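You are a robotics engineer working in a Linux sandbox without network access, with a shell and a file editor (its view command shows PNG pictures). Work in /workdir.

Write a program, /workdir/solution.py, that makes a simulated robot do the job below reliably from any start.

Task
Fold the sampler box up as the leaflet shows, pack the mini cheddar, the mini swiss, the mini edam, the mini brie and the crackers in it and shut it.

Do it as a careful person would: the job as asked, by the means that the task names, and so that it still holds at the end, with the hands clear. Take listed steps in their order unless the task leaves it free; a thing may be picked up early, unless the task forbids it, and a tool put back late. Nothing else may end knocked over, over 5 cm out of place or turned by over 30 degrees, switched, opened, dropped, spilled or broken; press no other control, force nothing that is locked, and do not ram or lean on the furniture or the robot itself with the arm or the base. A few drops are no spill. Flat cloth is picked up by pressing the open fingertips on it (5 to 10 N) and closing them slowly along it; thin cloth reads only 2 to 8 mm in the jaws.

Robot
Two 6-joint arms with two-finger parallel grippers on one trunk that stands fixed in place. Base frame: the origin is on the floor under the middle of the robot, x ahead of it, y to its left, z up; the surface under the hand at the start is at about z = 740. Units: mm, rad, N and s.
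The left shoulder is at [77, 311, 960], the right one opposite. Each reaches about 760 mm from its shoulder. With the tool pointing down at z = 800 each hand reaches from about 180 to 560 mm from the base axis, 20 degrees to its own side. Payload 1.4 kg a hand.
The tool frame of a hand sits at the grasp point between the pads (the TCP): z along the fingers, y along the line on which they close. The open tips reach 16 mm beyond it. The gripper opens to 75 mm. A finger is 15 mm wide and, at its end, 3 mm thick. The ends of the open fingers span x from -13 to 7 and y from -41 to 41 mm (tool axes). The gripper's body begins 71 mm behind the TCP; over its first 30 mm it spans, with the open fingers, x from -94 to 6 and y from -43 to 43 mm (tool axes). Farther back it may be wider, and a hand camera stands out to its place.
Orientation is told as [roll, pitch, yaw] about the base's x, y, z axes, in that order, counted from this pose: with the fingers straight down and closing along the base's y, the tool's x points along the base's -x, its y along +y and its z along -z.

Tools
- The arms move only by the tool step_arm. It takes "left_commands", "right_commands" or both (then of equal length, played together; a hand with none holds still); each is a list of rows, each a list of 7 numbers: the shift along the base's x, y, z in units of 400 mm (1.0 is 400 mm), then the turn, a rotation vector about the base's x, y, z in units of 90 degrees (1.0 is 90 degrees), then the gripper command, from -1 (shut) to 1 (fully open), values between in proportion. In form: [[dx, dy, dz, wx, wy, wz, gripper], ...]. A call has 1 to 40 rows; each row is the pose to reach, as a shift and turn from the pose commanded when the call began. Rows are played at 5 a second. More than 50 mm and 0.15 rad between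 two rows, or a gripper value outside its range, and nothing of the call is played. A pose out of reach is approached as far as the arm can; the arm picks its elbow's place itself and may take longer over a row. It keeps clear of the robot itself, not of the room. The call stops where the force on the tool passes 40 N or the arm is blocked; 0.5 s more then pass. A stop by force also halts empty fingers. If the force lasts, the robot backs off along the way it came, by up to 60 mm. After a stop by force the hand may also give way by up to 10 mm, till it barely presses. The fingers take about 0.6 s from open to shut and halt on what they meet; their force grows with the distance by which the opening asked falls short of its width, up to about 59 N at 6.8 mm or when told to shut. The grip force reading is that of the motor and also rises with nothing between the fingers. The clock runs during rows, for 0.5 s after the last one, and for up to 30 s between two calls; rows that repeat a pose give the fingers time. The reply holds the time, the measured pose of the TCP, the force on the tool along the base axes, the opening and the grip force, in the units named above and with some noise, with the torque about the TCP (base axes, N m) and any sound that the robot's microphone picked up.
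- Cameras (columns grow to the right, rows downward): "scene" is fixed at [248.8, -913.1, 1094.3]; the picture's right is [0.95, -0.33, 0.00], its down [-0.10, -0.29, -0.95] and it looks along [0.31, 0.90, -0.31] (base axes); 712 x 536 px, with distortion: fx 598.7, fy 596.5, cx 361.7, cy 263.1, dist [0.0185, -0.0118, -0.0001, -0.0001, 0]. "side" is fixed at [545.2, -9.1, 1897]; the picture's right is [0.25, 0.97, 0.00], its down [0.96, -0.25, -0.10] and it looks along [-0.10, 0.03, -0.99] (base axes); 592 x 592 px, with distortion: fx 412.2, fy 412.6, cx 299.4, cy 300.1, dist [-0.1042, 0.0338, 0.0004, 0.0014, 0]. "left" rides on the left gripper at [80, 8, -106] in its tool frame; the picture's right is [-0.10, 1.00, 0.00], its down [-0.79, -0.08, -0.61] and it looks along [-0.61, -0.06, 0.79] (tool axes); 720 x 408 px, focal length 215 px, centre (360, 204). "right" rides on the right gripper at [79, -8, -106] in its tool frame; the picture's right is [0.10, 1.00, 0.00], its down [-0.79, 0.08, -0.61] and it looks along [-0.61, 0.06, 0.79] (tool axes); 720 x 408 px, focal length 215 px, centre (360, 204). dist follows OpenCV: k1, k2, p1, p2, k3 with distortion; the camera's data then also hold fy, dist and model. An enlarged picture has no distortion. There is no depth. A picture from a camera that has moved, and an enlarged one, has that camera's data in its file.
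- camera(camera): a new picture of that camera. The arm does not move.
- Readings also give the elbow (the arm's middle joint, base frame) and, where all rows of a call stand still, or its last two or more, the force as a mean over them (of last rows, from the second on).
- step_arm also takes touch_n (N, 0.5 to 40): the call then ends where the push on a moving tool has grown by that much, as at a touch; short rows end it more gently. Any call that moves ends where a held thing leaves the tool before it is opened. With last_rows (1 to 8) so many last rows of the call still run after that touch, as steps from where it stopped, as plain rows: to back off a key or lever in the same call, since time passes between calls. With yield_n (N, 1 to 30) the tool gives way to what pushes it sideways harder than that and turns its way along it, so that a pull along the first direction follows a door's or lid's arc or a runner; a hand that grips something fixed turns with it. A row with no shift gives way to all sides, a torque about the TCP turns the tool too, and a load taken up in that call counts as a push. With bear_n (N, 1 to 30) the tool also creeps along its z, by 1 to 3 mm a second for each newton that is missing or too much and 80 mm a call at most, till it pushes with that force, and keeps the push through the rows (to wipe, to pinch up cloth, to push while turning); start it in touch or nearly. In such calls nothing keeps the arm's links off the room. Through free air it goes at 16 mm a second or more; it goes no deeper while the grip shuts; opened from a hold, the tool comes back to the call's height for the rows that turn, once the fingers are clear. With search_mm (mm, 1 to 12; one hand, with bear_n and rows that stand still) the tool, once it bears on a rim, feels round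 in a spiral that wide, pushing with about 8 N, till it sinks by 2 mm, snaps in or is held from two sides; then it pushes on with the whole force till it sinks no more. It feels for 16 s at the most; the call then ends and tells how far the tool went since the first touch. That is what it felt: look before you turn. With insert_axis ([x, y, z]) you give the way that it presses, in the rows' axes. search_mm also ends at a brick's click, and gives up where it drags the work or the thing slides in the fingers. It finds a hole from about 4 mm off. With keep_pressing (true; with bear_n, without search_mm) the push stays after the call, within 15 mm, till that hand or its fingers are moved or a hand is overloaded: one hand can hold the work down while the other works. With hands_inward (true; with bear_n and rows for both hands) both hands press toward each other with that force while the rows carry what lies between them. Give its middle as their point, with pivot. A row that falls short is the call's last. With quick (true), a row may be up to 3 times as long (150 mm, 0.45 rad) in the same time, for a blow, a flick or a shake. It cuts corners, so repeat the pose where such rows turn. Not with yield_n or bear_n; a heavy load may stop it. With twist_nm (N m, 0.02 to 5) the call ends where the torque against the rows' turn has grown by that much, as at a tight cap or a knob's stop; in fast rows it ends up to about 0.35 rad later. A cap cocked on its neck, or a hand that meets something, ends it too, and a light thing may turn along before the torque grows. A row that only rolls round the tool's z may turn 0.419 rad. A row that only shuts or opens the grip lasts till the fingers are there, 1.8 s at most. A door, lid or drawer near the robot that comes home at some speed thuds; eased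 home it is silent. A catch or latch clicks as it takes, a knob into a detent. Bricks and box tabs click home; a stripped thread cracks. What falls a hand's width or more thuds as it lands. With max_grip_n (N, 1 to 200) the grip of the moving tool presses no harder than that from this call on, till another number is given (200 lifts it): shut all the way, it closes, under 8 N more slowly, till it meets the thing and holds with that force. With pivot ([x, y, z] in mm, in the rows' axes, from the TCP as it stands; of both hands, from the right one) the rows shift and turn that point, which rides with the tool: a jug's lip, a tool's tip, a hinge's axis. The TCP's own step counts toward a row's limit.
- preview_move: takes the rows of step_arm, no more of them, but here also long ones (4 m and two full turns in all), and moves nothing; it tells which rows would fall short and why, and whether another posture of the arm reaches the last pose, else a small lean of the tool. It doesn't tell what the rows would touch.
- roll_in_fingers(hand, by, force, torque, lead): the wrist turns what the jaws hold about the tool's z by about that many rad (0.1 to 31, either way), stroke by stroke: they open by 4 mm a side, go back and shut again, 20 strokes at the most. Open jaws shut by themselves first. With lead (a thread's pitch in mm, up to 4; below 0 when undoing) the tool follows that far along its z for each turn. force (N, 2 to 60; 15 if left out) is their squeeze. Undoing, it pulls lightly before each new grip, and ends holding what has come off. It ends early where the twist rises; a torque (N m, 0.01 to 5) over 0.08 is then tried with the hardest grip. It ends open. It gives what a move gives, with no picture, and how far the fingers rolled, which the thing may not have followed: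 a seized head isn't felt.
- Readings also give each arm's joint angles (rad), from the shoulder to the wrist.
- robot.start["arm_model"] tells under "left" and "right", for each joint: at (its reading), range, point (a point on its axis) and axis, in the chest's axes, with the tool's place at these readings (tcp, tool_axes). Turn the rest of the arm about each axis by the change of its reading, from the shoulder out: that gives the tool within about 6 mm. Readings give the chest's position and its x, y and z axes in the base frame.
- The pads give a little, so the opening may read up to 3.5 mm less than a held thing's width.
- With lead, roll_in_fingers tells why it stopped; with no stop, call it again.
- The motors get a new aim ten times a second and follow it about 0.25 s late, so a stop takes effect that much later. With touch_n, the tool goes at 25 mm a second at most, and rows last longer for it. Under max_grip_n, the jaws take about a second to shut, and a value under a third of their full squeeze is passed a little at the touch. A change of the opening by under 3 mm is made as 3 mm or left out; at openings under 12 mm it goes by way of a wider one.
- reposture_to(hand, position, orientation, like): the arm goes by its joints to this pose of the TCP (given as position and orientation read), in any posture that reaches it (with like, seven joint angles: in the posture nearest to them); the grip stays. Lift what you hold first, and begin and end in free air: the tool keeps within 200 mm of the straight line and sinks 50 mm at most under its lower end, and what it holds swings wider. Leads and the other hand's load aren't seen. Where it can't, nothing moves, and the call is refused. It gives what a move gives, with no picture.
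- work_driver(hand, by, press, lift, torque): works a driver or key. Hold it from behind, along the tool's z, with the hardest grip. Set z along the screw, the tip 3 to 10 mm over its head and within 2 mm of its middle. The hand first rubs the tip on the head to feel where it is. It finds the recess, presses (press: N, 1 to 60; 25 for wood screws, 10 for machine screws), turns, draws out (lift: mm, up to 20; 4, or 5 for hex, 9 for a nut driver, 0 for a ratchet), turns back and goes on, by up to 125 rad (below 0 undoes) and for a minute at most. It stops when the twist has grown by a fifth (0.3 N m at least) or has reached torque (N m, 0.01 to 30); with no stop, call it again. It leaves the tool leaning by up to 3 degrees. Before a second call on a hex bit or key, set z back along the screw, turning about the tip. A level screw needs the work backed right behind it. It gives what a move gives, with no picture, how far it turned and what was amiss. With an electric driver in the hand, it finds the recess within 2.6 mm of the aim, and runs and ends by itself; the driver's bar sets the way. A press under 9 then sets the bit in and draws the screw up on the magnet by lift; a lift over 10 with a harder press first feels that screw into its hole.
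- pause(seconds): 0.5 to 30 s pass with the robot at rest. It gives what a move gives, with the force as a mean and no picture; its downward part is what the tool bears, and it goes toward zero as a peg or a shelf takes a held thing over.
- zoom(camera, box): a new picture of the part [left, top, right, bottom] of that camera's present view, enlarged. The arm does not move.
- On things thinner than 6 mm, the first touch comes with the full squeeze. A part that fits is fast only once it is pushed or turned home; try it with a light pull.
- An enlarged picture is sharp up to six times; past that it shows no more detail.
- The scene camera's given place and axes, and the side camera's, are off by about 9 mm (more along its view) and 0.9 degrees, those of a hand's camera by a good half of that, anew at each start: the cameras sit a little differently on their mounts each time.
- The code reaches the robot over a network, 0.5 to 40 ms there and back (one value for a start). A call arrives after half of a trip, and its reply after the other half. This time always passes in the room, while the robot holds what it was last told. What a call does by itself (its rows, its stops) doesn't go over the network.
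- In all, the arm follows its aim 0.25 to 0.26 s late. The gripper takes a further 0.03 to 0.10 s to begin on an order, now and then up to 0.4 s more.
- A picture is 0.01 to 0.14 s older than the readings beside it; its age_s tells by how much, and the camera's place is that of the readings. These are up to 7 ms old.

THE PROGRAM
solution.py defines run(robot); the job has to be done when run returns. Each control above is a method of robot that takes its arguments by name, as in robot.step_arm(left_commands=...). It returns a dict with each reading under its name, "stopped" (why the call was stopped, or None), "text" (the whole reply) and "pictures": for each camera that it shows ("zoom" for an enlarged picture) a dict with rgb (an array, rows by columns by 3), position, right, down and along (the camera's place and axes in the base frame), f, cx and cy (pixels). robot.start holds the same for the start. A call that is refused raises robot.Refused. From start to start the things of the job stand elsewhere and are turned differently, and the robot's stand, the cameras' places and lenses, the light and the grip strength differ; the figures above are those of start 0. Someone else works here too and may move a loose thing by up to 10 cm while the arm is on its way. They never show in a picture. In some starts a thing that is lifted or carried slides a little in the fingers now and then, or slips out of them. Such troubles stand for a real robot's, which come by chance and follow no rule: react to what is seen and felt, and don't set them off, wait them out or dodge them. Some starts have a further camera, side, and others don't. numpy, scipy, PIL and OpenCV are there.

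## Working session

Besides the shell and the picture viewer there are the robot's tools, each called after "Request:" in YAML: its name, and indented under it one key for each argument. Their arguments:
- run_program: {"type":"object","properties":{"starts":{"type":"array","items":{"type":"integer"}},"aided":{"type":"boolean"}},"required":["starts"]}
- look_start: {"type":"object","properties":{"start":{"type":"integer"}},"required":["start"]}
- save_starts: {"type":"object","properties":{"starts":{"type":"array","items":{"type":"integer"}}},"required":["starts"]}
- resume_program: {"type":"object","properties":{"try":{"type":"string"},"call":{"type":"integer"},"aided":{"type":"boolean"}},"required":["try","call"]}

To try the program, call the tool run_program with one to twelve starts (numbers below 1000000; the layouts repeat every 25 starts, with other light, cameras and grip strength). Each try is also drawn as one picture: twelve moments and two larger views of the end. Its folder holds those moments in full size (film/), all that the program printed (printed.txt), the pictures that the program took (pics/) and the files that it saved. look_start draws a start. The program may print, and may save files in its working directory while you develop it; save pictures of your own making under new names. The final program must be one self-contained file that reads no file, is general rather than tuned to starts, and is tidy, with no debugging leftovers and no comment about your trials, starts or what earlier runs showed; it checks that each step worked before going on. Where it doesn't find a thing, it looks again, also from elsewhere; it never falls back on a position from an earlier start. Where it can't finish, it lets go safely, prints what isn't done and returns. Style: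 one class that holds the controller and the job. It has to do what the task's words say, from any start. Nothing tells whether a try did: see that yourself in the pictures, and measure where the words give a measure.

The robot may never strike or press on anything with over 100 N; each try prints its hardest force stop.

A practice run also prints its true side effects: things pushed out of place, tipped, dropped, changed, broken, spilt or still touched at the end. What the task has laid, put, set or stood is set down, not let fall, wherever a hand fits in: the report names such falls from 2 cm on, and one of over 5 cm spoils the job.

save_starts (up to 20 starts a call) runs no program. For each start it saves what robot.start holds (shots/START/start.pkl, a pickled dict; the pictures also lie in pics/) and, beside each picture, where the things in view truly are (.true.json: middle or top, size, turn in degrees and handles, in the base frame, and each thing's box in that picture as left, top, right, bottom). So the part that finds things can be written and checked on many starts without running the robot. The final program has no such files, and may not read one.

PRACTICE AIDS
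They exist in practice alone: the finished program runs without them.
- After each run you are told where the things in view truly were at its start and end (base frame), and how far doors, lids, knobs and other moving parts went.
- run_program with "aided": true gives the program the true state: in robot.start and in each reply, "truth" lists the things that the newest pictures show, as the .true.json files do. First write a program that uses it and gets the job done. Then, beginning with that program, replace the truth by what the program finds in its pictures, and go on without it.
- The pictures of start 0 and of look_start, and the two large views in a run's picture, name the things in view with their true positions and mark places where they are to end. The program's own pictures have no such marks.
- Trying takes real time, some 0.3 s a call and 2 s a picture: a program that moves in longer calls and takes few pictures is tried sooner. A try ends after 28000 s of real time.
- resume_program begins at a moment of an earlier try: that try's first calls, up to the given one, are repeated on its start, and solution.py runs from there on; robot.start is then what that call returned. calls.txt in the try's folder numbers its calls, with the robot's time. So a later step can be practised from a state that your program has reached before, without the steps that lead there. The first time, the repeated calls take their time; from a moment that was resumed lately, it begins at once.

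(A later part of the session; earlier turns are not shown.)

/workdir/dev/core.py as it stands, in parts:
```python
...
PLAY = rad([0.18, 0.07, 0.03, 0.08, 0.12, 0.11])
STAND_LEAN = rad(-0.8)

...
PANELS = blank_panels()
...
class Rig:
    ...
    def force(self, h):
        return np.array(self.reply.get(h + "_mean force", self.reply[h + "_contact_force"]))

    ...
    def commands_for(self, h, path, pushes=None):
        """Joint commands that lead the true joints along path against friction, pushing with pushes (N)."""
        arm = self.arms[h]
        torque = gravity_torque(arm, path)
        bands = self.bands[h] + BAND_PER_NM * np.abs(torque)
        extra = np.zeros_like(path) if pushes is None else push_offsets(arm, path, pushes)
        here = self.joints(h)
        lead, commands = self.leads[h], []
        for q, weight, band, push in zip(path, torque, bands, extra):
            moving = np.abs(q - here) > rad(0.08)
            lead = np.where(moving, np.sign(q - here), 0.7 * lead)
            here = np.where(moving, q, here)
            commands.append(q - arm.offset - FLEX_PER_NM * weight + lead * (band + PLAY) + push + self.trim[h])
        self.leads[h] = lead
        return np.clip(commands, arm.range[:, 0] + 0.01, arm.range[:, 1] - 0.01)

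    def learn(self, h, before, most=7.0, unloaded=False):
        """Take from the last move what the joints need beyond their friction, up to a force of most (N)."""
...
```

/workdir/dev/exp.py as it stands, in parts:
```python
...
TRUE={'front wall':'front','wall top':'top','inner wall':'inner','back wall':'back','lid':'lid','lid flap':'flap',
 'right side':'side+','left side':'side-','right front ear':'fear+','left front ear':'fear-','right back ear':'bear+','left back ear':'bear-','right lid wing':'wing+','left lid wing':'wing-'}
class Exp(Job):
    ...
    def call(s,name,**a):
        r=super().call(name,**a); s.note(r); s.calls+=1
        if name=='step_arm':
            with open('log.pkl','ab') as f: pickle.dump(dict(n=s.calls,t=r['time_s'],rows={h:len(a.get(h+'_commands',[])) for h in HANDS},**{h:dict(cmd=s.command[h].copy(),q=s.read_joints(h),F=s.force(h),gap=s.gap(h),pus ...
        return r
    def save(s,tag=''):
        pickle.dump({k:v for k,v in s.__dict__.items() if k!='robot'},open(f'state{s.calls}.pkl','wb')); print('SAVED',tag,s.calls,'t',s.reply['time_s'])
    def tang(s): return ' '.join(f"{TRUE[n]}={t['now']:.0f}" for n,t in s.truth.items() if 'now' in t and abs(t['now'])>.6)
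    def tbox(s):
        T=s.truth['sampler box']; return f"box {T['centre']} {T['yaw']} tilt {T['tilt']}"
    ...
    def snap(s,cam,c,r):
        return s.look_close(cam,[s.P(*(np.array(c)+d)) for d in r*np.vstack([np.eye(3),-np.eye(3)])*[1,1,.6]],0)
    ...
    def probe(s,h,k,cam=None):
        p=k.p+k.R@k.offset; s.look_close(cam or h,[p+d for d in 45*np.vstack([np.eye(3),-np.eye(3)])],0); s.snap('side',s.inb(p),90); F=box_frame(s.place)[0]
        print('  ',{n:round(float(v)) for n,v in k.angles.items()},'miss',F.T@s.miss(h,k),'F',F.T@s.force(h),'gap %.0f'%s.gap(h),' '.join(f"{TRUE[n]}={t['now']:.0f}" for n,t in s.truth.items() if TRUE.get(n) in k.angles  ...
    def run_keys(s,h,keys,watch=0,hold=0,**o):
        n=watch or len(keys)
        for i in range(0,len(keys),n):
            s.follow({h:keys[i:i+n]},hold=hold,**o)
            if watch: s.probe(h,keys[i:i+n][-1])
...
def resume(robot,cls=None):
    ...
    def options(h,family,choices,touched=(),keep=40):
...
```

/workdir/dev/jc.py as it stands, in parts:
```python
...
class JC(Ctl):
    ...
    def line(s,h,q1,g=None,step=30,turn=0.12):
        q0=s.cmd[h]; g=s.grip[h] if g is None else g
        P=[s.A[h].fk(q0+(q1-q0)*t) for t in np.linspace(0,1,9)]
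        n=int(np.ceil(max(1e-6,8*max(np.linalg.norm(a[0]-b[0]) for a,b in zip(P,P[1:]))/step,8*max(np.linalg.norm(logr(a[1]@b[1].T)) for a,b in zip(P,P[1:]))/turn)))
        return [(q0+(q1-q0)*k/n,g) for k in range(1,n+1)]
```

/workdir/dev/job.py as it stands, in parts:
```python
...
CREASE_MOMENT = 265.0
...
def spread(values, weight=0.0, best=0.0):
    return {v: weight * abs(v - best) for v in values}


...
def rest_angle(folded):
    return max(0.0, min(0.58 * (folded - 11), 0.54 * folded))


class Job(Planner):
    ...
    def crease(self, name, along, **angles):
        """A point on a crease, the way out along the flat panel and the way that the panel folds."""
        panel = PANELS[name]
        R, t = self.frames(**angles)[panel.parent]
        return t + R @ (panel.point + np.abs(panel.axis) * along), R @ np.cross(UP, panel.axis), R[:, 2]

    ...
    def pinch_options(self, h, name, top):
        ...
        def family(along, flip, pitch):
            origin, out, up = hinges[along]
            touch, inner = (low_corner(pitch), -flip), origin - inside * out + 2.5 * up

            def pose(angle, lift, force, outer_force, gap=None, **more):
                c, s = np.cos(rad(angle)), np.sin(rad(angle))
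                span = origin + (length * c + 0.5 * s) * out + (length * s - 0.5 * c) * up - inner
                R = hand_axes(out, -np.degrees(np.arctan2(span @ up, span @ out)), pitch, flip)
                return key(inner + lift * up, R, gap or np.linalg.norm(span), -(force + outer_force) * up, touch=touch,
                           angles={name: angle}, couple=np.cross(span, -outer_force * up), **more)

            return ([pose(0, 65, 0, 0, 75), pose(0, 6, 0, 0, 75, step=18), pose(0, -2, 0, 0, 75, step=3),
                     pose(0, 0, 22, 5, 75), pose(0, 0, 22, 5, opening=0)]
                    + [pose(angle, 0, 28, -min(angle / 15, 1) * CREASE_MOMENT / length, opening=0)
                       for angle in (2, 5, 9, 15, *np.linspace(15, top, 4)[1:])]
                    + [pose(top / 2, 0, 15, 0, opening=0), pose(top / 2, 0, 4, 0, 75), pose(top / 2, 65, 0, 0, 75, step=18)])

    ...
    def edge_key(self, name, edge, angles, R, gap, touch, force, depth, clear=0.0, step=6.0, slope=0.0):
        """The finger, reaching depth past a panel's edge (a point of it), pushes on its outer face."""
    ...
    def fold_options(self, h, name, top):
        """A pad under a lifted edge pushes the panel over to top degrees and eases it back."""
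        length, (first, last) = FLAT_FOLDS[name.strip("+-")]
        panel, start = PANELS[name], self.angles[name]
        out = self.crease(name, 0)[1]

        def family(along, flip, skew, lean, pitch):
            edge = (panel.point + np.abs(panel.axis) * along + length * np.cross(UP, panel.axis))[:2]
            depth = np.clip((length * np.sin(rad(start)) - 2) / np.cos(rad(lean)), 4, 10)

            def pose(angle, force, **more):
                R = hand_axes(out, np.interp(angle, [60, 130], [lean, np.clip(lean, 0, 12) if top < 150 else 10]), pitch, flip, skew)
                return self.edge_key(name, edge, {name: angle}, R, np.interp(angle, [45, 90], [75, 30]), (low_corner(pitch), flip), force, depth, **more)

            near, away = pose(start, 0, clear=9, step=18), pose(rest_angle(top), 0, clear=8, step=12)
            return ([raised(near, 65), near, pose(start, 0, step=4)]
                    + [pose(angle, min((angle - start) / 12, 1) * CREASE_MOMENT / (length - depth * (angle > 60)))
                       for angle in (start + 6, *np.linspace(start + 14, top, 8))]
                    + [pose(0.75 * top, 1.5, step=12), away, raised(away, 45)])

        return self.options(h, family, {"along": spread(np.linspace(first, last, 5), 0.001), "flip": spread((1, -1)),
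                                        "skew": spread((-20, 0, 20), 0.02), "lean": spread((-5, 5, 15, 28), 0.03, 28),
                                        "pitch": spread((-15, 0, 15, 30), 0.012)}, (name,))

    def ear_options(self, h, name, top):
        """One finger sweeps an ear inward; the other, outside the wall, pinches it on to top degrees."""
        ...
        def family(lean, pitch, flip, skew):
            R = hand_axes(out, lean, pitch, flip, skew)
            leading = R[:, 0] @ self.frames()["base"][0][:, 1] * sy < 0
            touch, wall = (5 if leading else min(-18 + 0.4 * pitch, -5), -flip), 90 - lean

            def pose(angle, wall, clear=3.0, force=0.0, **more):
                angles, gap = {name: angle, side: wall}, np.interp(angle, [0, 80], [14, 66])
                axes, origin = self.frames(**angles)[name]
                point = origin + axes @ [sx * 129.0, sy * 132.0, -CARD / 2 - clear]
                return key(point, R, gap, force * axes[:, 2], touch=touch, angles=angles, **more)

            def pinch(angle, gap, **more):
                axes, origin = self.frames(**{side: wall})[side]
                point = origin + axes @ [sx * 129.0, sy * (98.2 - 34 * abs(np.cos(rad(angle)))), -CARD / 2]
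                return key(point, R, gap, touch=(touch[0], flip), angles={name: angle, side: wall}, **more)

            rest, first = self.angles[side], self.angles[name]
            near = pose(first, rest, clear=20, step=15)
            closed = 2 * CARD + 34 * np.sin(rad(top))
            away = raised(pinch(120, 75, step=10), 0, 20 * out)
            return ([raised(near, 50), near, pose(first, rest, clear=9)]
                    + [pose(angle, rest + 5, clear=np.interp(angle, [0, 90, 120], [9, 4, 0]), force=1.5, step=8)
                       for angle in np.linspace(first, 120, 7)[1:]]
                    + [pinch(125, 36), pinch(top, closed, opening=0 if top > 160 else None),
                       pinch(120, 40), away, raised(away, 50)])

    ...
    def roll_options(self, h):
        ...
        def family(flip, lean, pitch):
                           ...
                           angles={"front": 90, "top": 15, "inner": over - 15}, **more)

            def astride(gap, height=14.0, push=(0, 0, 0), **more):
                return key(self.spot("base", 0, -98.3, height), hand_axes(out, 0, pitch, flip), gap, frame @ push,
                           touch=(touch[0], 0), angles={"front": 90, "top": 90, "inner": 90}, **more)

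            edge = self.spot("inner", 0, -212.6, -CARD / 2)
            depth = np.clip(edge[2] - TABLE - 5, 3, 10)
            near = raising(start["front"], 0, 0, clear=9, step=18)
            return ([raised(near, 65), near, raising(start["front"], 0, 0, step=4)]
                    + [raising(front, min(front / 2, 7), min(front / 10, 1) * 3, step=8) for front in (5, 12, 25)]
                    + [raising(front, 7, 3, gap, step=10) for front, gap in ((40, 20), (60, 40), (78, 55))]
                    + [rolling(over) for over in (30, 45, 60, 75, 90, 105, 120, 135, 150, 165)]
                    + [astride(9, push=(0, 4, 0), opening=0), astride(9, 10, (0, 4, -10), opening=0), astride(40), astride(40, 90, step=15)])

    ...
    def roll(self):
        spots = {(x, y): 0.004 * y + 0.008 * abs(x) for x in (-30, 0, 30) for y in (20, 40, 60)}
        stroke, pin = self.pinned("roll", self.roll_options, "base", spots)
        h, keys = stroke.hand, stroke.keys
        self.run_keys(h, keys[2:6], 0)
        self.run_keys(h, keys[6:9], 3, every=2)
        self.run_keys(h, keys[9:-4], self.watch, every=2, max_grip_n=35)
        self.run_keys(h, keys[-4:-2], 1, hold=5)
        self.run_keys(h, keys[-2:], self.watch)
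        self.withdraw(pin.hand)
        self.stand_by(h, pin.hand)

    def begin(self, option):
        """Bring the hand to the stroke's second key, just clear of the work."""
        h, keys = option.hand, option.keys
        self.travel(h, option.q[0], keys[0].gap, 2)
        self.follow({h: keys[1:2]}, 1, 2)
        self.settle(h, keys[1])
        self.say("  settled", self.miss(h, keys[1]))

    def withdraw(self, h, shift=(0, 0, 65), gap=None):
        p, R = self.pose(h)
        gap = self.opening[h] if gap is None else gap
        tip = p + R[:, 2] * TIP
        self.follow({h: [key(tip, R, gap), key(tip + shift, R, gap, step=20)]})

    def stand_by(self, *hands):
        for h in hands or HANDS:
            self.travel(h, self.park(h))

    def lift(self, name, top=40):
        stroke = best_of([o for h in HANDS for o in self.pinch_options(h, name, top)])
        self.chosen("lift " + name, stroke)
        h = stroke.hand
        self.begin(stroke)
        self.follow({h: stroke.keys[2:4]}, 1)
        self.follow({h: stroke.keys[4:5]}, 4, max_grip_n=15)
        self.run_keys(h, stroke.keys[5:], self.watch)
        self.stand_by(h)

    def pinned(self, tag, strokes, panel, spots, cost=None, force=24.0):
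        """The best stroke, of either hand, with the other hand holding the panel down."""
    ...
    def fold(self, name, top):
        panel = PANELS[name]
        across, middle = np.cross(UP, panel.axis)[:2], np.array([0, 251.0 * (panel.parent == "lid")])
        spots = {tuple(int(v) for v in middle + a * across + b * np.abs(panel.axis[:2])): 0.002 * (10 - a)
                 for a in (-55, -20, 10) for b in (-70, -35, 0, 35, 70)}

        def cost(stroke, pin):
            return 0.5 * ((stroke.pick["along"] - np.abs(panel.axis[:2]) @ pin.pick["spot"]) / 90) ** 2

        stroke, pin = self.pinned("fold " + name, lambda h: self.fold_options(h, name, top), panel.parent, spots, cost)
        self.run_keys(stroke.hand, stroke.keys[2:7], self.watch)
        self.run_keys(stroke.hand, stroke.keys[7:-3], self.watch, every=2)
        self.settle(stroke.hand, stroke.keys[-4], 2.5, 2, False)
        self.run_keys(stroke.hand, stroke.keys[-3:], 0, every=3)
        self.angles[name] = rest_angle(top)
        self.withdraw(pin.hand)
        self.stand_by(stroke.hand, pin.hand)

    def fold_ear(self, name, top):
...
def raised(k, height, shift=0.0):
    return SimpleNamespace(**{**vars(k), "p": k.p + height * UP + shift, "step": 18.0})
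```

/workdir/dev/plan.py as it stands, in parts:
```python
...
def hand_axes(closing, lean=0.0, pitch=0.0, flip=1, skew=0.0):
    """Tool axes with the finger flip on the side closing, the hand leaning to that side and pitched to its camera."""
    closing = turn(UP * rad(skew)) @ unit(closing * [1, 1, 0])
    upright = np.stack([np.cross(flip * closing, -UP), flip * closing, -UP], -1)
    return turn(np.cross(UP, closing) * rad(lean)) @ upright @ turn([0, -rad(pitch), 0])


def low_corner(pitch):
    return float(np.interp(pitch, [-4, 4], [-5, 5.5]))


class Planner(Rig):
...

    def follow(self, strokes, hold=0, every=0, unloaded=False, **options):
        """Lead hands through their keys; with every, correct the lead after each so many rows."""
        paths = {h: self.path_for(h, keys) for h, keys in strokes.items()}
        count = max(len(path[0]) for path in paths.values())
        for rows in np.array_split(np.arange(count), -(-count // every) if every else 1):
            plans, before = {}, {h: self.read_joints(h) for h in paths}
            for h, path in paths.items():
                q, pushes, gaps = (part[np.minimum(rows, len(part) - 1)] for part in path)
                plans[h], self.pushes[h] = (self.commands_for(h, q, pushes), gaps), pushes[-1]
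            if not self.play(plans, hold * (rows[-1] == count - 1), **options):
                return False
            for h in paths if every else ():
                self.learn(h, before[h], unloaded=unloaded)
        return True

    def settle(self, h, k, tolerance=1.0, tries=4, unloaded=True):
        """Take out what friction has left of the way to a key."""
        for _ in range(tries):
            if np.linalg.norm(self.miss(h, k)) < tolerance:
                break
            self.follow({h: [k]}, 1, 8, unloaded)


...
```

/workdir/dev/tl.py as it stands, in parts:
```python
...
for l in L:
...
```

View /workdir/dev/m.png

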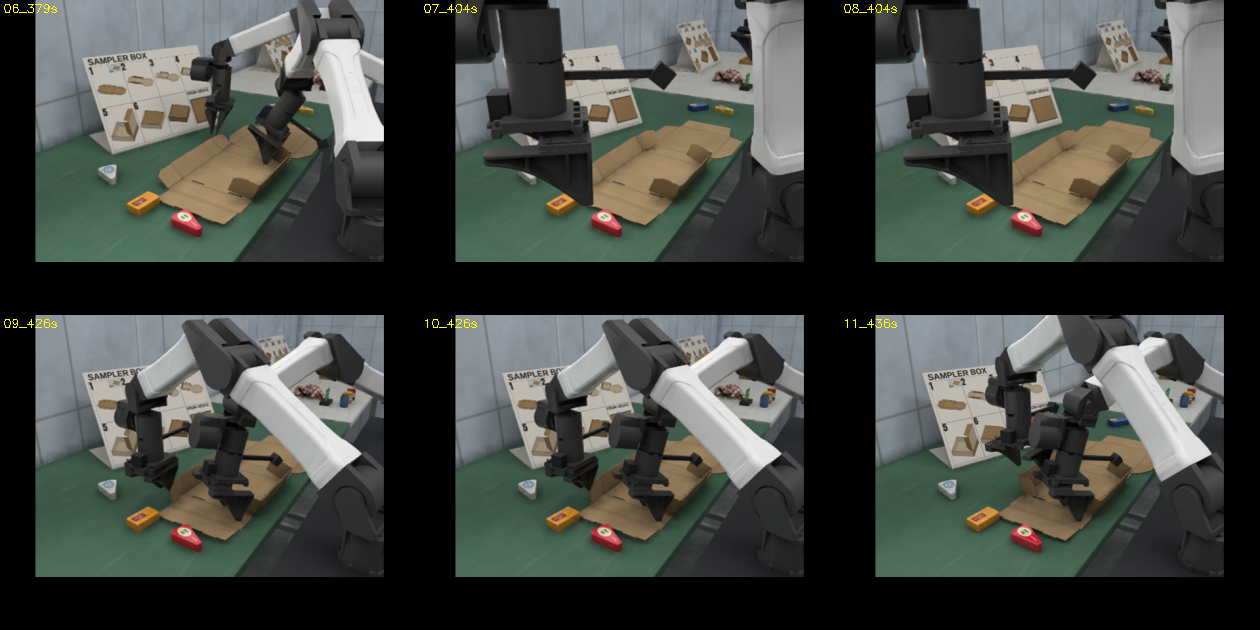

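```bash
cd /workdir; python3 - <<'E'
s=open('dev/core.py').read()
s=s.replace('''        self.leads[h] = lead
        return np.clip(commands, ''','''        self.leads[h], commands = lead, np.array(commands)
        commands[:-1] += HURRY * np.diff(path, axis=0)
        return np.clip(commands, ''')
s=s.replace('''STAND_LEAN =''','''HURRY = np.array([0, 0, 0, 0.6, 0.6, 0.6])
STAND_LEAN =''')
open('dev/core.py','w').write(s)
s=open('dev/job.py').read()
s=s.replace('''        self.withdraw(pin.hand)
        self.stand_by(stroke.hand, pin.hand)''','''        self.release(stroke, pin)''')
s=s.replace('''        self.withdraw(pin.hand)
        self.stand_by(h, pin.hand)''','''        self.release(stroke, pin)''')
s=s.replace('''    def lift(self, name''','''    def release(self, stroke, pin):
        self.stand_by(stroke.hand)
        self.withdraw(pin.hand)
        self.stand_by(pin.hand)

    def lift(self, name''')
s=s.replace("near = pose(first, rest, clear=20, step=15)","near = pose(first, rest, clear=24, step=9)")
s=s.replace("pose(start, 0, clear=9, step=18)","pose(start, 0, clear=9, step=10)").replace("0, 0, clear=9, step=18)","0, 0, clear=9, step=10)").replace("pose(0, 6, 0, 0, 75, step=18)","pose(0, 6, 0, 0, 75, step=10)")
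s=s.replace("self.follow({h: keys[1:2]}, 1, 2)","self.follow({h: keys[1:2]}, 1, 3)")
open('dev/job.py','w').write(s)
E
```

```text
(no output)
```

Request:
resume_program:
  try: "040_start22"
  call: 410
  aided: true

```text
start 22: the program ran to its end; ended at 530 s after 209 calls; force stops 1, the hardest at 46 N; side effects: none; picture: runs/042_start22/film.png
truly, at the start (base frame, mm): sampler box middle [417.0, -21.0, 741.0], turned 174.0 degrees; mini cheddar middle [511.0, 260.0, 751.0], turned 85.0 degrees; sampler box inside top [417.0, -23.0, 743.0], turned 174.0 degrees; mini swiss middle [404.0, -555.0, 751.0], turned -16.0 degrees; mini edam middle [383.0, 271.0, 751.0], turned -17.0 degrees; mini brie middle [673.0, 206.0, 751.0], turned -32.0 degrees; crackers middle [508.0, -542.0, 751.0], turned 56.0 degrees; sampler box right front ear middle [307.0, 118.0, 741.0], turned to -0.0 degrees (shut 90.0, open 0.0); sampler box right side middle [294.0, -9.0, 741.0], turned to 0.0 degrees (shut 90.0, open 0.0); sampler box front wall middle [430.0, 107.0, 741.0], turned to -0.0 degrees (shut 90.0, open 0.0); sampler box wall top middle [432.0, 136.0, 741.0], turned to -0.0 degrees (shut 90.0, open 0.0); sampler box inner wall middle [435.0, 166.0, 741.0], turned to 0.0 degrees (shut 90.0, open 0.0); sampler box lid flap middle [380.0, -389.0, 741.0], turned to 0.0 degrees (shut 90.0, open 0.0); sampler box right back ear middle [282.0, -136.0, 741.0], turned to 0.0 degrees (shut 90.0, open 0.0); sampler box left front ear middle [552.0, 94.0, 741.0], turned to -0.0 degrees (shut 90.0, open 0.0); sampler box left side middle [539.0, -33.0, 741.0], turned to 0.0 degrees (shut 90.0, open 0.0)
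truly, at the end (base frame, mm): sampler box middle [447.0, 29.0, 742.0], turned 178.0 degrees; mini cheddar middle [511.0, 264.0, 751.0], turned 84.0 degrees; sampler box inside top [447.0, 28.0, 743.0], turned 178.0 degrees; mini swiss middle [404.0, -555.0, 751.0], turned -16.0 degrees; mini edam middle [368.0, 278.0, 751.0], turned -18.0 degrees; mini brie middle [673.0, 206.0, 751.0], turned -32.0 degrees; crackers middle [508.0, -542.0, 751.0], turned 56.0 degrees; sampler box right back ear middle [363.0, -77.0, 776.0], turned to 69.0 degrees (shut 90.0, open 0.0); sampler box left back ear middle [521.0, -74.0, 776.0], turned to 84.0 degrees (shut 90.0, open 0.0); sampler box right side middle [341.0, 32.0, 766.0], turned to 68.3 degrees (shut 90.0, open 0.0); sampler box left side middle [552.0, 26.0, 767.0], turned to 72.2 degrees (shut 90.0, open 0.0); sampler box back wall middle [444.0, -99.0, 741.0], turned to -0.0 degrees (shut 90.0, open 0.0); sampler box inner wall middle [451.0, 158.0, 817.0], turned to 30.4 degrees (shut 90.0, open 0.0); sampler box right front ear middle [370.0, 138.0, 777.0], turned to 73.6 degrees (shut 90.0, open 0.0); sampler box front wall middle [450.0, 146.0, 763.0], turned to 55.5 degrees (shut 90.0, open 0.0); sampler box wall top middle [451.0, 162.0, 789.0], turned to 15.8 degrees (shut 90.0, open 0.0)
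truly, parts that move: sampler box right front ear turns from 90 (shut) to 0 (open) degrees: -0 at the start, -0 to 126.3 on the way, 73.6 at the end; sampler box right side turns from 90 (shut) to 0 (open) degrees: 0 at the start, 0 to 75.6 on the way, 68.3 at the end; sampler box front wall turns from 90 (shut) to 0 (open) degrees: -0 at the start, -0.6 to 97.7 on the way, 55.5 at the end; sampler box wall top turns from 90 (shut) to 0 (open) degrees: -0 at the start, -0 to 30.7 on the way, 15.8 at the end; sampler box inner wall turns from 90 (shut) to 0 (open) degrees: 0 at the start, 0 to 56.1 on the way, 30.4 at the end; sampler box lid flap turns from 90 (shut) to 0 (open) degrees: 0 at the start, 0 to 14.2 on the way, 14.2 at the end; sampler box right back ear turns from 90 (shut) to 0 (open) degrees: 0 at the start, 0 to 88.9 on the way, 69 at the end; sampler box left front ear turns from 90 (shut) to 0 (open) degrees: -0 at the start, -0.1 to 128.4 on the way, 95.5 at the end
 top=1 inner=4 flap=14 bear+=89 side-=73 bear-=85 box [409.0, 18.0, 742.0] 179.0 tilt 0
SAVED  458 t 404.2
ear fear- 3.4 left 1.0 {lean: 0, pitch: 0, flip: -1, skew: 0} right 1.4 {spot: (50, -115), heading: 264, pitch: 30}
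  settled [-0.2  0.3 -2.2]
fear+=72 side+=68 top=1 inner=4 flap=14 bear+=89 fear-=69 side-=73 bear-=85 box [409.0, 18.0, 742.0] 179.0 tilt 0
SAVED  505 t 446.8
lift inner left 2.1 {along: 11, flip: 1, pitch: 15}
  settled [ 0.5 -0.1  0.9]
fear+=72 side+=68 top=2 inner=16 flap=14 bear+=88 fear-=69 side-=73 bear-=85 box [407.0, 15.0, 742.0] 179.0 tilt 0
SAVED  524 t 466.6
roll 3.6 left 1.7 {flip: 1, lean: 35, pitch: 15} right 2.6 {spot: (0, 60), heading: 312, pitch: 0}
  settled [ 5.8 -5.8 10.1]
   {'front': 78, 'top': 9, 'inner': 23} miss [-2.9 -0.3 -2.9] F [ 1.  -2.4 -0.4] gap 54 fear+=80 side+=65 front=70 top=14 inner=32 fear-=81 side-=73 
   {'front': 90, 'top': 15, 'inner': 30} miss [-3.9 -1.6  1.1] F [-0.5 -0.5  4.8] gap 72 fear+=92 side+=65 front=86 top=15 inner=36 fear-=91 side-=73 
   {'front': 90, 'top': 15, 'inner': 60} miss [-4.   1.6  5.2] F [-0.3  0.9  8.3] gap 56 fear+=111 side+=67 front=95 top=16 inner=42 fear-=109 side-=73 
   {'front': 90, 'top': 15, 'inner': 90} miss [-3.8  5.1 16.2] F [ 2.7 -5.6 18.5] gap 40 fear+=120 side+=70 front=98 top=19 inner=50 fear-=116 side-=73 
   {'front': 90, 'top': 15, 'inner': 120} miss [-1.6  9.8 27.2] F [ 6.8 -6.4 29.2] gap 34 fear+=123 side+=72 front=98 top=21 inner=54 fear-=120 side-=73 
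stopped: stopped in row 1 (left hand): the force on the tool passed its limit at 46 N (the readings are from after the stop); the commanded pose is now the measured one
   {'front': 90, 'top': 15, 'inner': 150} miss [-5.3 18.3 43.2] F [ 1.3 -1.4  8. ] gap 20 fear+=126 side+=75 front=97 top=27 inner=53 fear-=124 side-=73 
   {'front': 90, 'top': 90, 'inner': 90} miss [-77.   36.   45.5] F [ 8.1 -0.6 26.1] gap 0 fear+=126 side+=75 front=97 top=27 inner=52 fear-=126 side-=75 
   {'front': 90, 'top': 90, 'inner': 90} miss [-91.4  43.1  46.8] F [ 8.9 -2.6 30.9] gap 0 fear+=126 side+=76 front=97 top=31 inner=48 fear-=126 side-=75 
   {'front': 90, 'top': 90, 'inner': 90} miss [-42.   -7.5 -17.1] F [0.3 1.2 5.1] gap 40 fear+=98 side+=71 front=82 top=27 inner=54 fear-=96 side-=75 
PREVIEW right hand would fall short: row 16, 17, 18, 19 (row 16: joint 4 at its end (1 is at the shoulder); short by 20.0 mm and 0.017 rad; no clear posture reaches the last pose from here; it does with the t
SAVED short 619 t 530.0
```

```bash
cd /workdir
python3 - <<'E'
s=open('dev/plan.py').read()
s=s.replace("every=0, unloaded=False, **options)","every=0, unloaded=False, most=7.0, **options)").replace("self.learn(h, before[h], unloaded=unloaded)","self.learn(h, before[h], most, unloaded)")
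s=s.replace("tries=4, unloaded=True):","tries=4, unloaded=True, most=7.0):").replace("self.follow({h: [k]}, 1, 8, unloaded)","self.follow({h: [k]}, 1, 8, unloaded, most)")
open('dev/plan.py','w').write(s)
s=open('dev/job.py').read()
a=s.index('            def pose(angle, force, **more):'); b=s.index('        return self.options(h, family, {"along": spread(np.linspace(first, last, 5), 0.001), "flip": spread((1, -1)),\n                                        "skew"')
s=s[:a]+'''            def pose(angle, force, **more):
                R = hand_axes(out, np.interp(angle, [60, 130], [lean, np.clip(lean, 0, 12)]), pitch, flip, skew)
                gap = np.interp(angle, [45, 90, 130, 160], [75, 30, 28, 12])
                return self.edge_key(name, edge, {name: angle}, R, gap, (low_corner(pitch), flip), force,
                                     np.interp(angle, [30, 60], [depth, 10]), **more)

            def need(angle):
                return min((angle - start) / 12, 1) * CREASE_MOMENT / (length - 10 * (angle > 60)) + binding * max(angle - 131, 0)

            near, away = pose(start, 0, clear=9, step=10), pose(rest_angle(top) - 3, 0, clear=10, step=10)
            return ([raised(near, 65), near, pose(start, 0, step=4)]
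                    + [pose(angle, need(angle)) for angle in (start + 6, start + 14, 40, 55, 70, 90, 110, 130, 145, 157, top)]
                    + [pose(135, 3, step=10), pose(110, 1.5, step=10), away, raised(away, 45)])

'''+s[b:]
s=s.replace('''        out = self.crease(name, 0)[1]

        def family(along, flip, skew''','''        out, binding = self.crease(name, 0)[1], 0.45 * (panel.parent == "base")

        def family(along, flip, skew''')
s=s.replace('''        self.run_keys(stroke.hand, stroke.keys[7:-3], self.watch, every=2)
        self.settle(stroke.hand, stroke.keys[-4], 2.5, 2, False)
        self.run_keys(stroke.hand, stroke.keys[-3:], 0, every=3)''','''        self.run_keys(stroke.hand, stroke.keys[7:-7], 2*self.watch, every=2)
        self.run_keys(stroke.hand, stroke.keys[-7:-4], self.watch and 1, every=2, most=10)
        self.settle(stroke.hand, stroke.keys[-5], 2.5, 2, False, 10)
        self.probe(stroke.hand, stroke.keys[-5])
        self.run_keys(stroke.hand, stroke.keys[-4:], 0, every=2)''')
s=s.replace("self.run_keys(stroke.hand, stroke.keys[2:7], self.watch)","self.run_keys(stroke.hand, stroke.keys[2:7], 0)")
open('dev/job.py','w').write(s)
s=open('dev/exp.py').read()
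s=s.replace("if TRUE.get(n) in k.angles or","if TRUE.get(n) in k.angles or (len(k.angles)==1 and n in TRUE and PANELS[TRUE[n]].parent in k.angles) or")
open('dev/exp.py','w').write(s)
E
cat > solution.py <<'E'
import sys
sys.path.insert(0,'/workdir/dev')
from exp import *
def run(robot):
    c=resume(robot); c.sync()
    def done(): c.sync(); print(c.tang(),c.tbox()); c.save()
    c.watch=3; c.fold('side-',168); done()
    c.fold('side+',168); done()
E
```

```text
(no output)
```

Request:
resume_program:
  try: "037_start22"
  call: 202
  aided: true

```text
start 22: the program ran to its end; ended at 304 s after 149 calls; force stops 0; side effects: none; picture: runs/043_start22/film.png
truly, at the start (base frame, mm): sampler box middle [417.0, -21.0, 741.0], turned 174.0 degrees; mini cheddar middle [511.0, 260.0, 751.0], turned 85.0 degrees; sampler box inside top [417.0, -23.0, 743.0], turned 174.0 degrees; mini swiss middle [404.0, -555.0, 751.0], turned -16.0 degrees; mini edam middle [383.0, 271.0, 751.0], turned -17.0 degrees; mini brie middle [673.0, 206.0, 751.0], turned -32.0 degrees; crackers middle [508.0, -542.0, 751.0], turned 56.0 degrees; sampler box right front ear middle [307.0, 118.0, 741.0], turned to -0.0 degrees (shut 90.0, open 0.0); sampler box right side middle [294.0, -9.0, 741.0], turned to 0.0 degrees (shut 90.0, open 0.0); sampler box front wall middle [430.0, 107.0, 741.0], turned to -0.0 degrees (shut 90.0, open 0.0); sampler box wall top middle [432.0, 136.0, 741.0], turned to -0.0 degrees (shut 90.0, open 0.0); sampler box inner wall middle [435.0, 166.0, 741.0], turned to 0.0 degrees (shut 90.0, open 0.0); sampler box lid flap middle [380.0, -389.0, 741.0], turned to 0.0 degrees (shut 90.0, open 0.0); sampler box right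 back ear middle [282.0, -136.0, 741.0], turned to 0.0 degrees (shut 90.0, open 0.0); sampler box left front ear middle [552.0, 94.0, 741.0], turned to -0.0 degrees (shut 90.0, open 0.0); sampler box left side middle [539.0, -33.0, 741.0], turned to 0.0 degrees (shut 90.0, open 0.0)
truly, at the end (base frame, mm): sampler box middle [400.0, 13.0, 742.0], turned -177.0 degrees; mini cheddar middle [511.0, 260.0, 751.0], turned 85.0 degrees; sampler box inside top [400.0, 11.0, 743.0], turned -177.0 degrees; mini swiss middle [404.0, -555.0, 751.0], turned -16.0 degrees; mini edam middle [383.0, 271.0, 751.0], turned -17.0 degrees; mini brie middle [673.0, 206.0, 751.0], turned -32.0 degrees; crackers middle [508.0, -542.0, 751.0], turned 56.0 degrees; sampler box lid flap middle [421.0, -355.0, 747.0], turned to 14.2 degrees (shut 90.0, open 0.0); sampler box right lid wing middle [302.0, -248.0, 742.0], turned to 0.1 degrees (shut 90.0, open 0.0); sampler box lid middle [414.0, -238.0, 741.0], turned to 0.0 degrees (shut 90.0, open 0.0); sampler box inner wall middle [389.0, 200.0, 744.0], turned to 4.0 degrees (shut 90.0, open 0.0); sampler box right front ear middle [283.0, 131.0, 768.0], turned to -25.3 degrees (shut 90.0, open 0.0); sampler box wall top middle [390.0, 171.0, 742.0], turned to 1.1 degrees (shut 90.0, open 0.0); sampler box right back ear middle [298.0, -118.0, 768.0], turned to -23.5 degrees (shut 90.0, open 0.0); sampler box left lid wing middle [527.0, -235.0, 742.0], turned to 0.1 degrees (shut 90.0, open 0.0); sampler box front wall middle [392.0, 141.0, 741.0], turned to -0.0 degrees (shut 90.0, open 0.0)
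truly, parts that move: sampler box right front ear turns from 90 (shut) to 0 (open) degrees: -0 at the start, -54 to -0 on the way, -25.3 at the end; sampler box right side turns from 90 (shut) to 0 (open) degrees: 0 at the start, 0 to 153.6 on the way, 88.3 at the end; sampler box front wall turns from 90 (shut) to 0 (open) degrees: -0 at the start, -0 to 0.1 on the way, -0 at the end; sampler box wall top turns from 90 (shut) to 0 (open) degrees: -0 at the start, -0 to 1.1 on the way, 1.1 at the end; sampler box inner wall turns from 90 (shut) to 0 (open) degrees: 0 at the start, 0 to 4 on the way, 4 at the end; sampler box lid flap turns from 90 (shut) to 0 (open) degrees: 0 at the start, 0 to 14.2 on the way, 14.2 at the end; sampler box right back ear turns from 90 (shut) to 0 (open) degrees: 0 at the start, -53.3 to 0 on the way, -23.5 at the end; sampler box left front ear turns from 90 (shut) to 0 (open) degrees: -0 at the start, -0 to -0 on the way, -0 at the end
fold side- 2.3 left 2.0 {along: -80, flip: 1, skew: 20, lean: 15, pitch: 30} right 2.6 {spot: (20, 0), heading: 336, pitch: -15}
  settled [-0.5  0.1  0.4]
   {'side-': 130} miss [-12.8   1.1   3.4] F [-6.2 -0.3  6.1] gap 29 fear-=-0 side-=114 bear-=0 
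   {'side-': 145} miss [-24.9   2.2   4.4] F [-9.   0.4 13. ] gap 20 fear-=-0 side-=114 bear-=0 
   {'side-': 157} miss [-28.6   3.5  12.5] F [-10.7  -1.6  24. ] gap 18 fear-=-0 side-=114 bear-=0 
   {'side-': 168} miss [-29.1   3.4  16.6] F [-8.7 -3.2 31.2] gap 18 fear-=-0 side-=114 bear-=0 
   {'side-': 168} miss [-29.5   3.4  16.5] F [-8.1 -3.6 31.2] gap 18 fear-=-0 side-=114 bear-=0 
side+=12 top=1 inner=4 flap=14 side-=68 box [394.0, 13.0, 742.0] -178.0 tilt 0
SAVED  280 t 243.9
fold side+ 2.2 right 1.1 {along: 40, flip: -1, skew: 20, lean: 15, pitch: -15} left 2.1 {spot: (-20, -70), heading: 264, pitch: 0}
  settled [ 0.7 -0.2  0. ]
   {'side+': 130} miss [-1.8 -3.1  1.8] F [ 3.  -0.1  4.1] gap 28 fear+=0 side+=126 bear+=0 
   {'side+': 145} miss [ 6.  -1.3  0.4] F [ 7.4 -0.1 12.7] gap 23 fear+=-1 side+=135 bear+=-1 
   {'side+': 157} miss [ 6.5 -3.7  7.8] F [ 5.4 -0.2 24.3] gap 23 fear+=-4 side+=137 bear+=-4 
   {'side+': 168} miss [ 9.  -3.   8.6] F [ 5.   3.6 34.8] gap 23 fear+=-18 side+=143 bear+=-18 
   {'side+': 168} miss [ 5.5 -4.2  5.7] F [ 6.7  6.3 38.2] gap 24 fear+=-51 side+=153 bear+=-42 
fear+=-25 side+=88 top=1 inner=4 flap=14 bear+=-24 side-=68 box [400.0, 13.0, 742.0] -177.0 tilt 0
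SAVED  351 t 304.0
```

```bash
cd /workdir; python3 - <<'E'
s=open('dev/job.py').read()
s=s.replace("gap = np.interp(angle, [45, 90, 130, 160], [75, 30, 28, 12])","gap = np.interp(angle, [45, 90], [75, 42])")
s=s.replace('"skew": spread((-20, 0, 20), 0.02)','"skew": spread((-15, 0, 15), 0.06)')
s=s.replace("for angle in (start + 6, start + 14, 40, 55, 70, 90, 110, 130, 145, 157, top)]","for angle in (start + 6, start + 14, 40, 55, 70, *np.linspace(90, top, 6))]")
s=s.replace("[pose(135, 3, step=10), pose(110, 1.5, step=10), away,","[pose(0.85 * top, 3, step=10), pose(0.7 * top, 1.5, step=10), away,")
open('dev/job.py','w').write(s)
E
cat > solution.py <<'E'
import sys
sys.path.insert(0,'/workdir/dev')
from exp import *
def run(robot):
    c=resume(robot); c.sync()
    name='side-'
    st,pin=c.pinned('fold',lambda h:c.fold_options(h,name,128),'base',{(55,0):0,(55,-35):0,(20,0):0})
    h,K=st.hand,st.keys
    c.follow({h:K[2:7]}); c.follow({h:K[7:-4]},every=2)
    def ang(): c.snap('side',(-100,0,30),120); return c.truth['left side']['now']
    for dwell in (0,0,0,10,30,60,0):
        a=ang(); f=c.force(h)
        for _ in range(int(np.ceil(dwell/30))): c.call('pause',seconds=min(dwell,30))
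        b=ang(); g=c.force(h)
        c.follow({h:K[-4:-1]},every=2); r=ang(); c.call('pause',seconds=3)
        print(dwell,a,b,f,g,'rest',r,ang())
        c.follow({h:K[9:-4]},every=2)
E
```

```text
(no output)
```

Request:
resume_program:
  try: "037_start22"
  call: 202
  aided: true

```text
start 22: the program ran to its end; ended at 406 s after 190 calls; force stops 0; side effects: sampler is still touched; sampler left side is still touched; picture: runs/044_start22/film.png
truly, at the start (base frame, mm): sampler box middle [417.0, -21.0, 741.0], turned 174.0 degrees; mini cheddar middle [511.0, 260.0, 751.0], turned 85.0 degrees; sampler box inside top [417.0, -23.0, 743.0], turned 174.0 degrees; mini swiss middle [404.0, -555.0, 751.0], turned -16.0 degrees; mini edam middle [383.0, 271.0, 751.0], turned -17.0 degrees; mini brie middle [673.0, 206.0, 751.0], turned -32.0 degrees; crackers middle [508.0, -542.0, 751.0], turned 56.0 degrees; sampler box right front ear middle [307.0, 118.0, 741.0], turned to -0.0 degrees (shut 90.0, open 0.0); sampler box right side middle [294.0, -9.0, 741.0], turned to 0.0 degrees (shut 90.0, open 0.0); sampler box front wall middle [430.0, 107.0, 741.0], turned to -0.0 degrees (shut 90.0, open 0.0); sampler box wall top middle [432.0, 136.0, 741.0], turned to -0.0 degrees (shut 90.0, open 0.0); sampler box inner wall middle [435.0, 166.0, 741.0], turned to 0.0 degrees (shut 90.0, open 0.0); sampler box lid flap middle [380.0, -389.0, 741.0], turned to 0.0 degrees (shut 90.0, open 0.0); sampler box right back ear middle [282.0, -136.0, 741.0], turned to 0.0 degrees (shut 90.0, open 0.0); sampler box left front ear middle [552.0, 94.0, 741.0], turned to -0.0 degrees (shut 90.0, open 0.0); sampler box left side middle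 [539.0, -33.0, 741.0], turned to 0.0 degrees (shut 90.0, open 0.0)
truly, at the end (base frame, mm): sampler box middle [401.0, 17.0, 741.0], turned 178.0 degrees; mini cheddar middle [511.0, 260.0, 751.0], turned 85.0 degrees; sampler box inside top [401.0, 16.0, 743.0], turned 178.0 degrees; mini swiss middle [404.0, -555.0, 751.0], turned -16.0 degrees; mini edam middle [383.0, 271.0, 751.0], turned -17.0 degrees; mini brie middle [673.0, 206.0, 751.0], turned -32.0 degrees; crackers middle [508.0, -542.0, 751.0], turned 56.0 degrees; sampler box left front ear middle [487.0, 142.0, 764.0], turned to -0.1 degrees (shut 90.0, open 0.0); sampler box right side middle [278.0, 21.0, 747.0], turned to 11.7 degrees (shut 90.0, open 0.0); sampler box left side middle [483.0, 15.0, 764.0], turned to 122.9 degrees (shut 90.0, open 0.0); sampler box front wall middle [405.0, 146.0, 741.0], turned to -0.0 degrees (shut 90.0, open 0.0); sampler box wall top middle [406.0, 176.0, 742.0], turned to 1.0 degrees (shut 90.0, open 0.0); sampler box inner wall middle [407.0, 205.0, 744.0], turned to 4.0 degrees (shut 90.0, open 0.0); sampler box back wall middle [397.0, -111.0, 741.0], turned to 0.0 degrees (shut 90.0, open 0.0); sampler box right back ear middle [274.0, -106.0, 747.0], turned to 0.0 degrees (shut 90.0, open 0.0); sampler box right front ear middle [282.0, 149.0, 747.0], turned to 0.0 degrees (shut 90.0, open 0.0)
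truly, parts that move: sampler box right front ear turns from 90 (shut) to 0 (open) degrees: -0 at the start, -0 to -0 on the way, 0 at the end; sampler box right side turns from 90 (shut) to 0 (open) degrees: 0 at the start, 0 to 11.7 on the way, 11.7 at the end; sampler box front wall turns from 90 (shut) to 0 (open) degrees: -0 at the start, -0 to -0 on the way, -0 at the end; sampler box wall top turns from 90 (shut) to 0 (open) degrees: -0 at the start, -0 to 1 on the way, 1 at the end; sampler box inner wall turns from 90 (shut) to 0 (open) degrees: 0 at the start, 0 to 4 on the way, 4 at the end; sampler box lid flap turns from 90 (shut) to 0 (open) degrees: 0 at the start, 0 to 14.2 on the way, 14.2 at the end; sampler box right back ear turns from 90 (shut) to 0 (open) degrees: 0 at the start, 0 to 0 on the way, 0 at the end; sampler box left front ear turns from 90 (shut) to 0 (open) degrees: -0 at the start, -0.1 to -0 on the way, -0.1 at the end
fold 3.1 left 1.0 {along: -80, flip: -1, skew: 0, lean: 5, pitch: 0} right 1.2 {spot: (55, 0), heading: 120, pitch: -15}
  settled [ 1.5  0.2 -0.4]
0 134.1 134.1 [ 4.1 -0.2  2.7] [ 4.1 -0.2  2.7] rest 68.3 68.3
0 124.9 124.9 [ 4.6 -0.7  2. ] [ 4.6 -0.7  2. ] rest 68.6 68.6
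0 121.9 121.9 [ 4.8 -0.6  0.2] [ 4.8 -0.6  0.2] rest 68.6 68.6
10 124.0 124.0 [ 4.8 -0.1  1.8] [ 5.1 -0.8  1.5] rest 69.5 69.5
30 124.4 124.6 [ 5.7 -0.9  1.8] [ 5.1 -0.1  0.7] rest 70.1 70.1
60 122.7 122.9 [ 6.4 -0.7  1.9] [ 4.6 -0.1  0. ] rest 70.1 70.1
0 121.9 121.9 [6.3 0.1 1.1] [6.3 0.1 1.1] rest 70.1 70.1
```

```bash
cd /workdir
cat > solution.py <<'E'
import sys
sys.path.insert(0,'/workdir/dev')
from exp import *
def run(robot):
    c=resume(robot); c.sync()
    def done(): c.sync(); print(c.tang(),c.tbox()); c.save()
    c.watch=3; c.fold('side-',158); done()
    c.fold('side+',158); done()
    c.watch=0
    for n,t in (('bear+',175),('bear-',175),('fear+',140),('fear-',140)): c.fold_ear(n,t); done()
    c.lift('inner',55); done()
    c.watch=2
    c.roll(); done()
E
```

```text
(no output)
```

Request:
resume_program:
  try: "037_start22"
  call: 202
  aided: true

```text
start 22: the program ran to its end; ended at 552 s after 427 calls; force stops 3, the hardest at 50 N; side effects: none; picture: runs/045_start22/film.png
truly, at the start (base frame, mm): sampler box middle [417.0, -21.0, 741.0], turned 174.0 degrees; mini cheddar middle [511.0, 260.0, 751.0], turned 85.0 degrees; sampler box inside top [417.0, -23.0, 743.0], turned 174.0 degrees; mini swiss middle [404.0, -555.0, 751.0], turned -16.0 degrees; mini edam middle [383.0, 271.0, 751.0], turned -17.0 degrees; mini brie middle [673.0, 206.0, 751.0], turned -32.0 degrees; crackers middle [508.0, -542.0, 751.0], turned 56.0 degrees; sampler box right front ear middle [307.0, 118.0, 741.0], turned to -0.0 degrees (shut 90.0, open 0.0); sampler box right side middle [294.0, -9.0, 741.0], turned to 0.0 degrees (shut 90.0, open 0.0); sampler box front wall middle [430.0, 107.0, 741.0], turned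 to -0.0 degrees (shut 90.0, open 0.0); sampler box wall top middle [432.0, 136.0, 741.0], turned to -0.0 degrees (shut 90.0, open 0.0); sampler box inner wall middle [435.0, 166.0, 741.0], turned to 0.0 degrees (shut 90.0, open 0.0); sampler box lid flap middle [380.0, -389.0, 741.0], turned to 0.0 degrees (shut 90.0, open 0.0); sampler box right back ear middle [282.0, -136.0, 741.0], turned to 0.0 degrees (shut 90.0, open 0.0); sampler box left front ear middle [552.0, 94.0, 741.0], turned to -0.0 degrees (shut 90.0, open 0.0); sampler box left side middle [539.0, -33.0, 741.0], turned to 0.0 degrees (shut 90.0, open 0.0)
truly, at the end (base frame, mm): sampler box middle [402.0, 12.0, 742.0], turned -179.0 degrees; mini cheddar middle [514.0, 260.0, 751.0], turned 90.0 degrees; sampler box inside top [402.0, 10.0, 743.0], turned -179.0 degrees; mini swiss middle [404.0, -555.0, 751.0], turned -16.0 degrees; mini edam middle [391.0, 309.0, 751.0], turned -33.0 degrees; mini brie middle [673.0, 206.0, 751.0], turned -32.0 degrees; crackers middle [508.0, -542.0, 751.0], turned 56.0 degrees; sampler box lid flap middle [405.0, -357.0, 747.0], turned to 14.2 degrees (shut 90.0, open 0.0); sampler box right lid wing middle [291.0, -244.0, 742.0], turned to 0.1 degrees (shut 90.0, open 0.0); sampler box lid middle [404.0, -240.0, 742.0], turned to -0.1 degrees (shut 90.0, open 0.0); sampler box inner wall middle [400.0, 162.0, 811.0], turned to 7.1 degrees (shut 90.0, open 0.0); sampler box wall top middle [401.0, 150.0, 785.0], turned to 10.4 degrees (shut 90.0, open 0.0); sampler box left lid wing middle [517.0, -242.0, 742.0], turned to 0.1 degrees (shut 90.0, open 0.0); sampler box right front ear middle [325.0, 117.0, 774.0], turned to 75.0 degrees (shut 90.0, open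 0.0); sampler box right back ear middle [326.0, -98.0, 774.0], turned to 68.7 degrees (shut 90.0, open 0.0); sampler box front wall middle [401.0, 131.0, 762.0], turned to 49.1 degrees (shut 90.0, open 0.0)
truly, parts that move: sampler box right front ear turns from 90 (shut) to 0 (open) degrees: -0 at the start, -77.9 to 141 on the way, 75 at the end; sampler box right side turns from 90 (shut) to 0 (open) degrees: 0 at the start, 0 to 161.2 on the way, 75.4 at the end; sampler box front wall turns from 90 (shut) to 0 (open) degrees: -0 at the start, -1.2 to 94 on the way, 49.1 at the end; sampler box wall top turns from 90 (shut) to 0 (open) degrees: -0 at the start, -0 to 29.7 on the way, 10.4 at the end; sampler box inner wall turns from 90 (shut) to 0 (open) degrees: 0 at the start, 0 to 21.9 on the way, 7.1 at the end; sampler box lid flap turns from 90 (shut) to 0 (open) degrees: 0 at the start, 0 to 14.2 on the way, 14.2 at the end; sampler box right back ear turns from 90 (shut) to 0 (open) degrees: 0 at the start, -77.9 to 138.3 on the way, 68.7 at the end; sampler box left front ear turns from 90 (shut) to 0 (open) degrees: -0 at the start, -1.3 to 136.3 on the way, 72.6 at the end
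 [1.9 0.1 2.6]
fear+=75 side+=81 top=1 inner=4 flap=14 bear+=69 fear-=73 side-=70 bear-=87 box [401.0, 27.0, 742.0] 180.0 tilt 0
SAVED  515 t 471.9
lift inner left 1.4 {along: 22, flip: 1, pitch: 15}
  settled [ 3.2  0.5 14.7]
stopped: stopped in row 14 (left hand): the force on the tool passed its limit at 43 N (the readings are from after the stop); the commanded pose is now the measured one
stopped: stopped in row 5 (left hand): the force on the tool passed its limit at 50 N (the readings are from after the stop); the commanded pose is now the measured one
stopped: stopped in row 5 (left hand): the force on the tool passed its limit at 44 N (the readings are from after the stop); the commanded pose is now the measured one
fear+=74 side+=81 front=-1 top=1 inner=4 flap=14 bear+=69 fear-=72 side-=70 bear-=87 box [400.0, 16.0, 742.0] -180.0 tilt 0
SAVED  538 t 491.9
roll 3.4 left 1.2 {flip: 1, lean: 35, pitch: 15} right 1.8 {spot: (0, 60), heading: 312, pitch: 0}
  settled [-0.9  0.3  8.5]
   {'front': 78, 'top': 8, 'inner': 10} miss [ 2.2 -0.5 -2.5] F [-0.2 -2.6 -0.7] gap 55 fear+=75 side+=78 front=39 top=19 inner=11 fear-=72 side-=70 
   {'front': 90, 'top': 15, 'inner': 30} miss [ 1.3 -9.1 -7.2] F [ 0.  -4.4  1.9] gap 72 fear+=75 side+=78 front=43 top=16 inner=8 fear-=72 side-=70 
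   {'front': 90, 'top': 15, 'inner': 60} miss [  4.2  -6.5 -12.8] F [-0.4 -4.4  2.1] gap 55 fear+=79 side+=76 front=58 top=13 inner=8 fear-=74 side-=70 
   {'front': 90, 'top': 15, 'inner': 90} miss [ 5.7 -2.2 -4.2] F [ 1.7 -5.4  1.5] gap 41 fear+=86 side+=76 front=79 top=13 inner=8 fear-=85 side-=70 
   {'front': 90, 'top': 15, 'inner': 120} miss [6.8 6.6 0.6] F [ 1.9 -7.2  0.1] gap 34 fear+=102 side+=76 front=93 top=12 inner=8 fear-=98 side-=70 
   {'front': 90, 'top': 15, 'inner': 150} miss [ 5.1  5.7 12.3] F [ 4.9 -4.9 13.8] gap 20 fear+=97 side+=76 front=92 top=11 inner=8 fear-=96 side-=70 
   {'front': 90, 'top': 90, 'inner': 90} miss [ 4.6  2.7 20.1] F [ 6.5 -5.  22.5] gap 7 fear+=96 side+=76 front=92 top=2 inner=3 fear-=94 side-=70 
   {'front': 90, 'top': 90, 'inner': 90} miss [ 5.5  1.7 23.5] F [ 6.9 -6.1 33.3] gap 3 fear+=92 side+=76 front=91 top=0 inner=2 fear-=91 side-=70 
   {'front': 90, 'top': 90, 'inner': 90} miss [-20.6  -0.3  -6.7] F [ 0.6 -0.3 -0.8] gap 40 fear+=83 side+=75 front=69 top=13 inner=8 fear-=80 side-=70 
fear+=75 side+=75 front=49 top=10 inner=7 flap=14 bear+=69 fear-=73 side-=66 bear-=86 box [402.0, 12.0, 742.0] -179.0 tilt 0
SAVED  629 t 551.9
```

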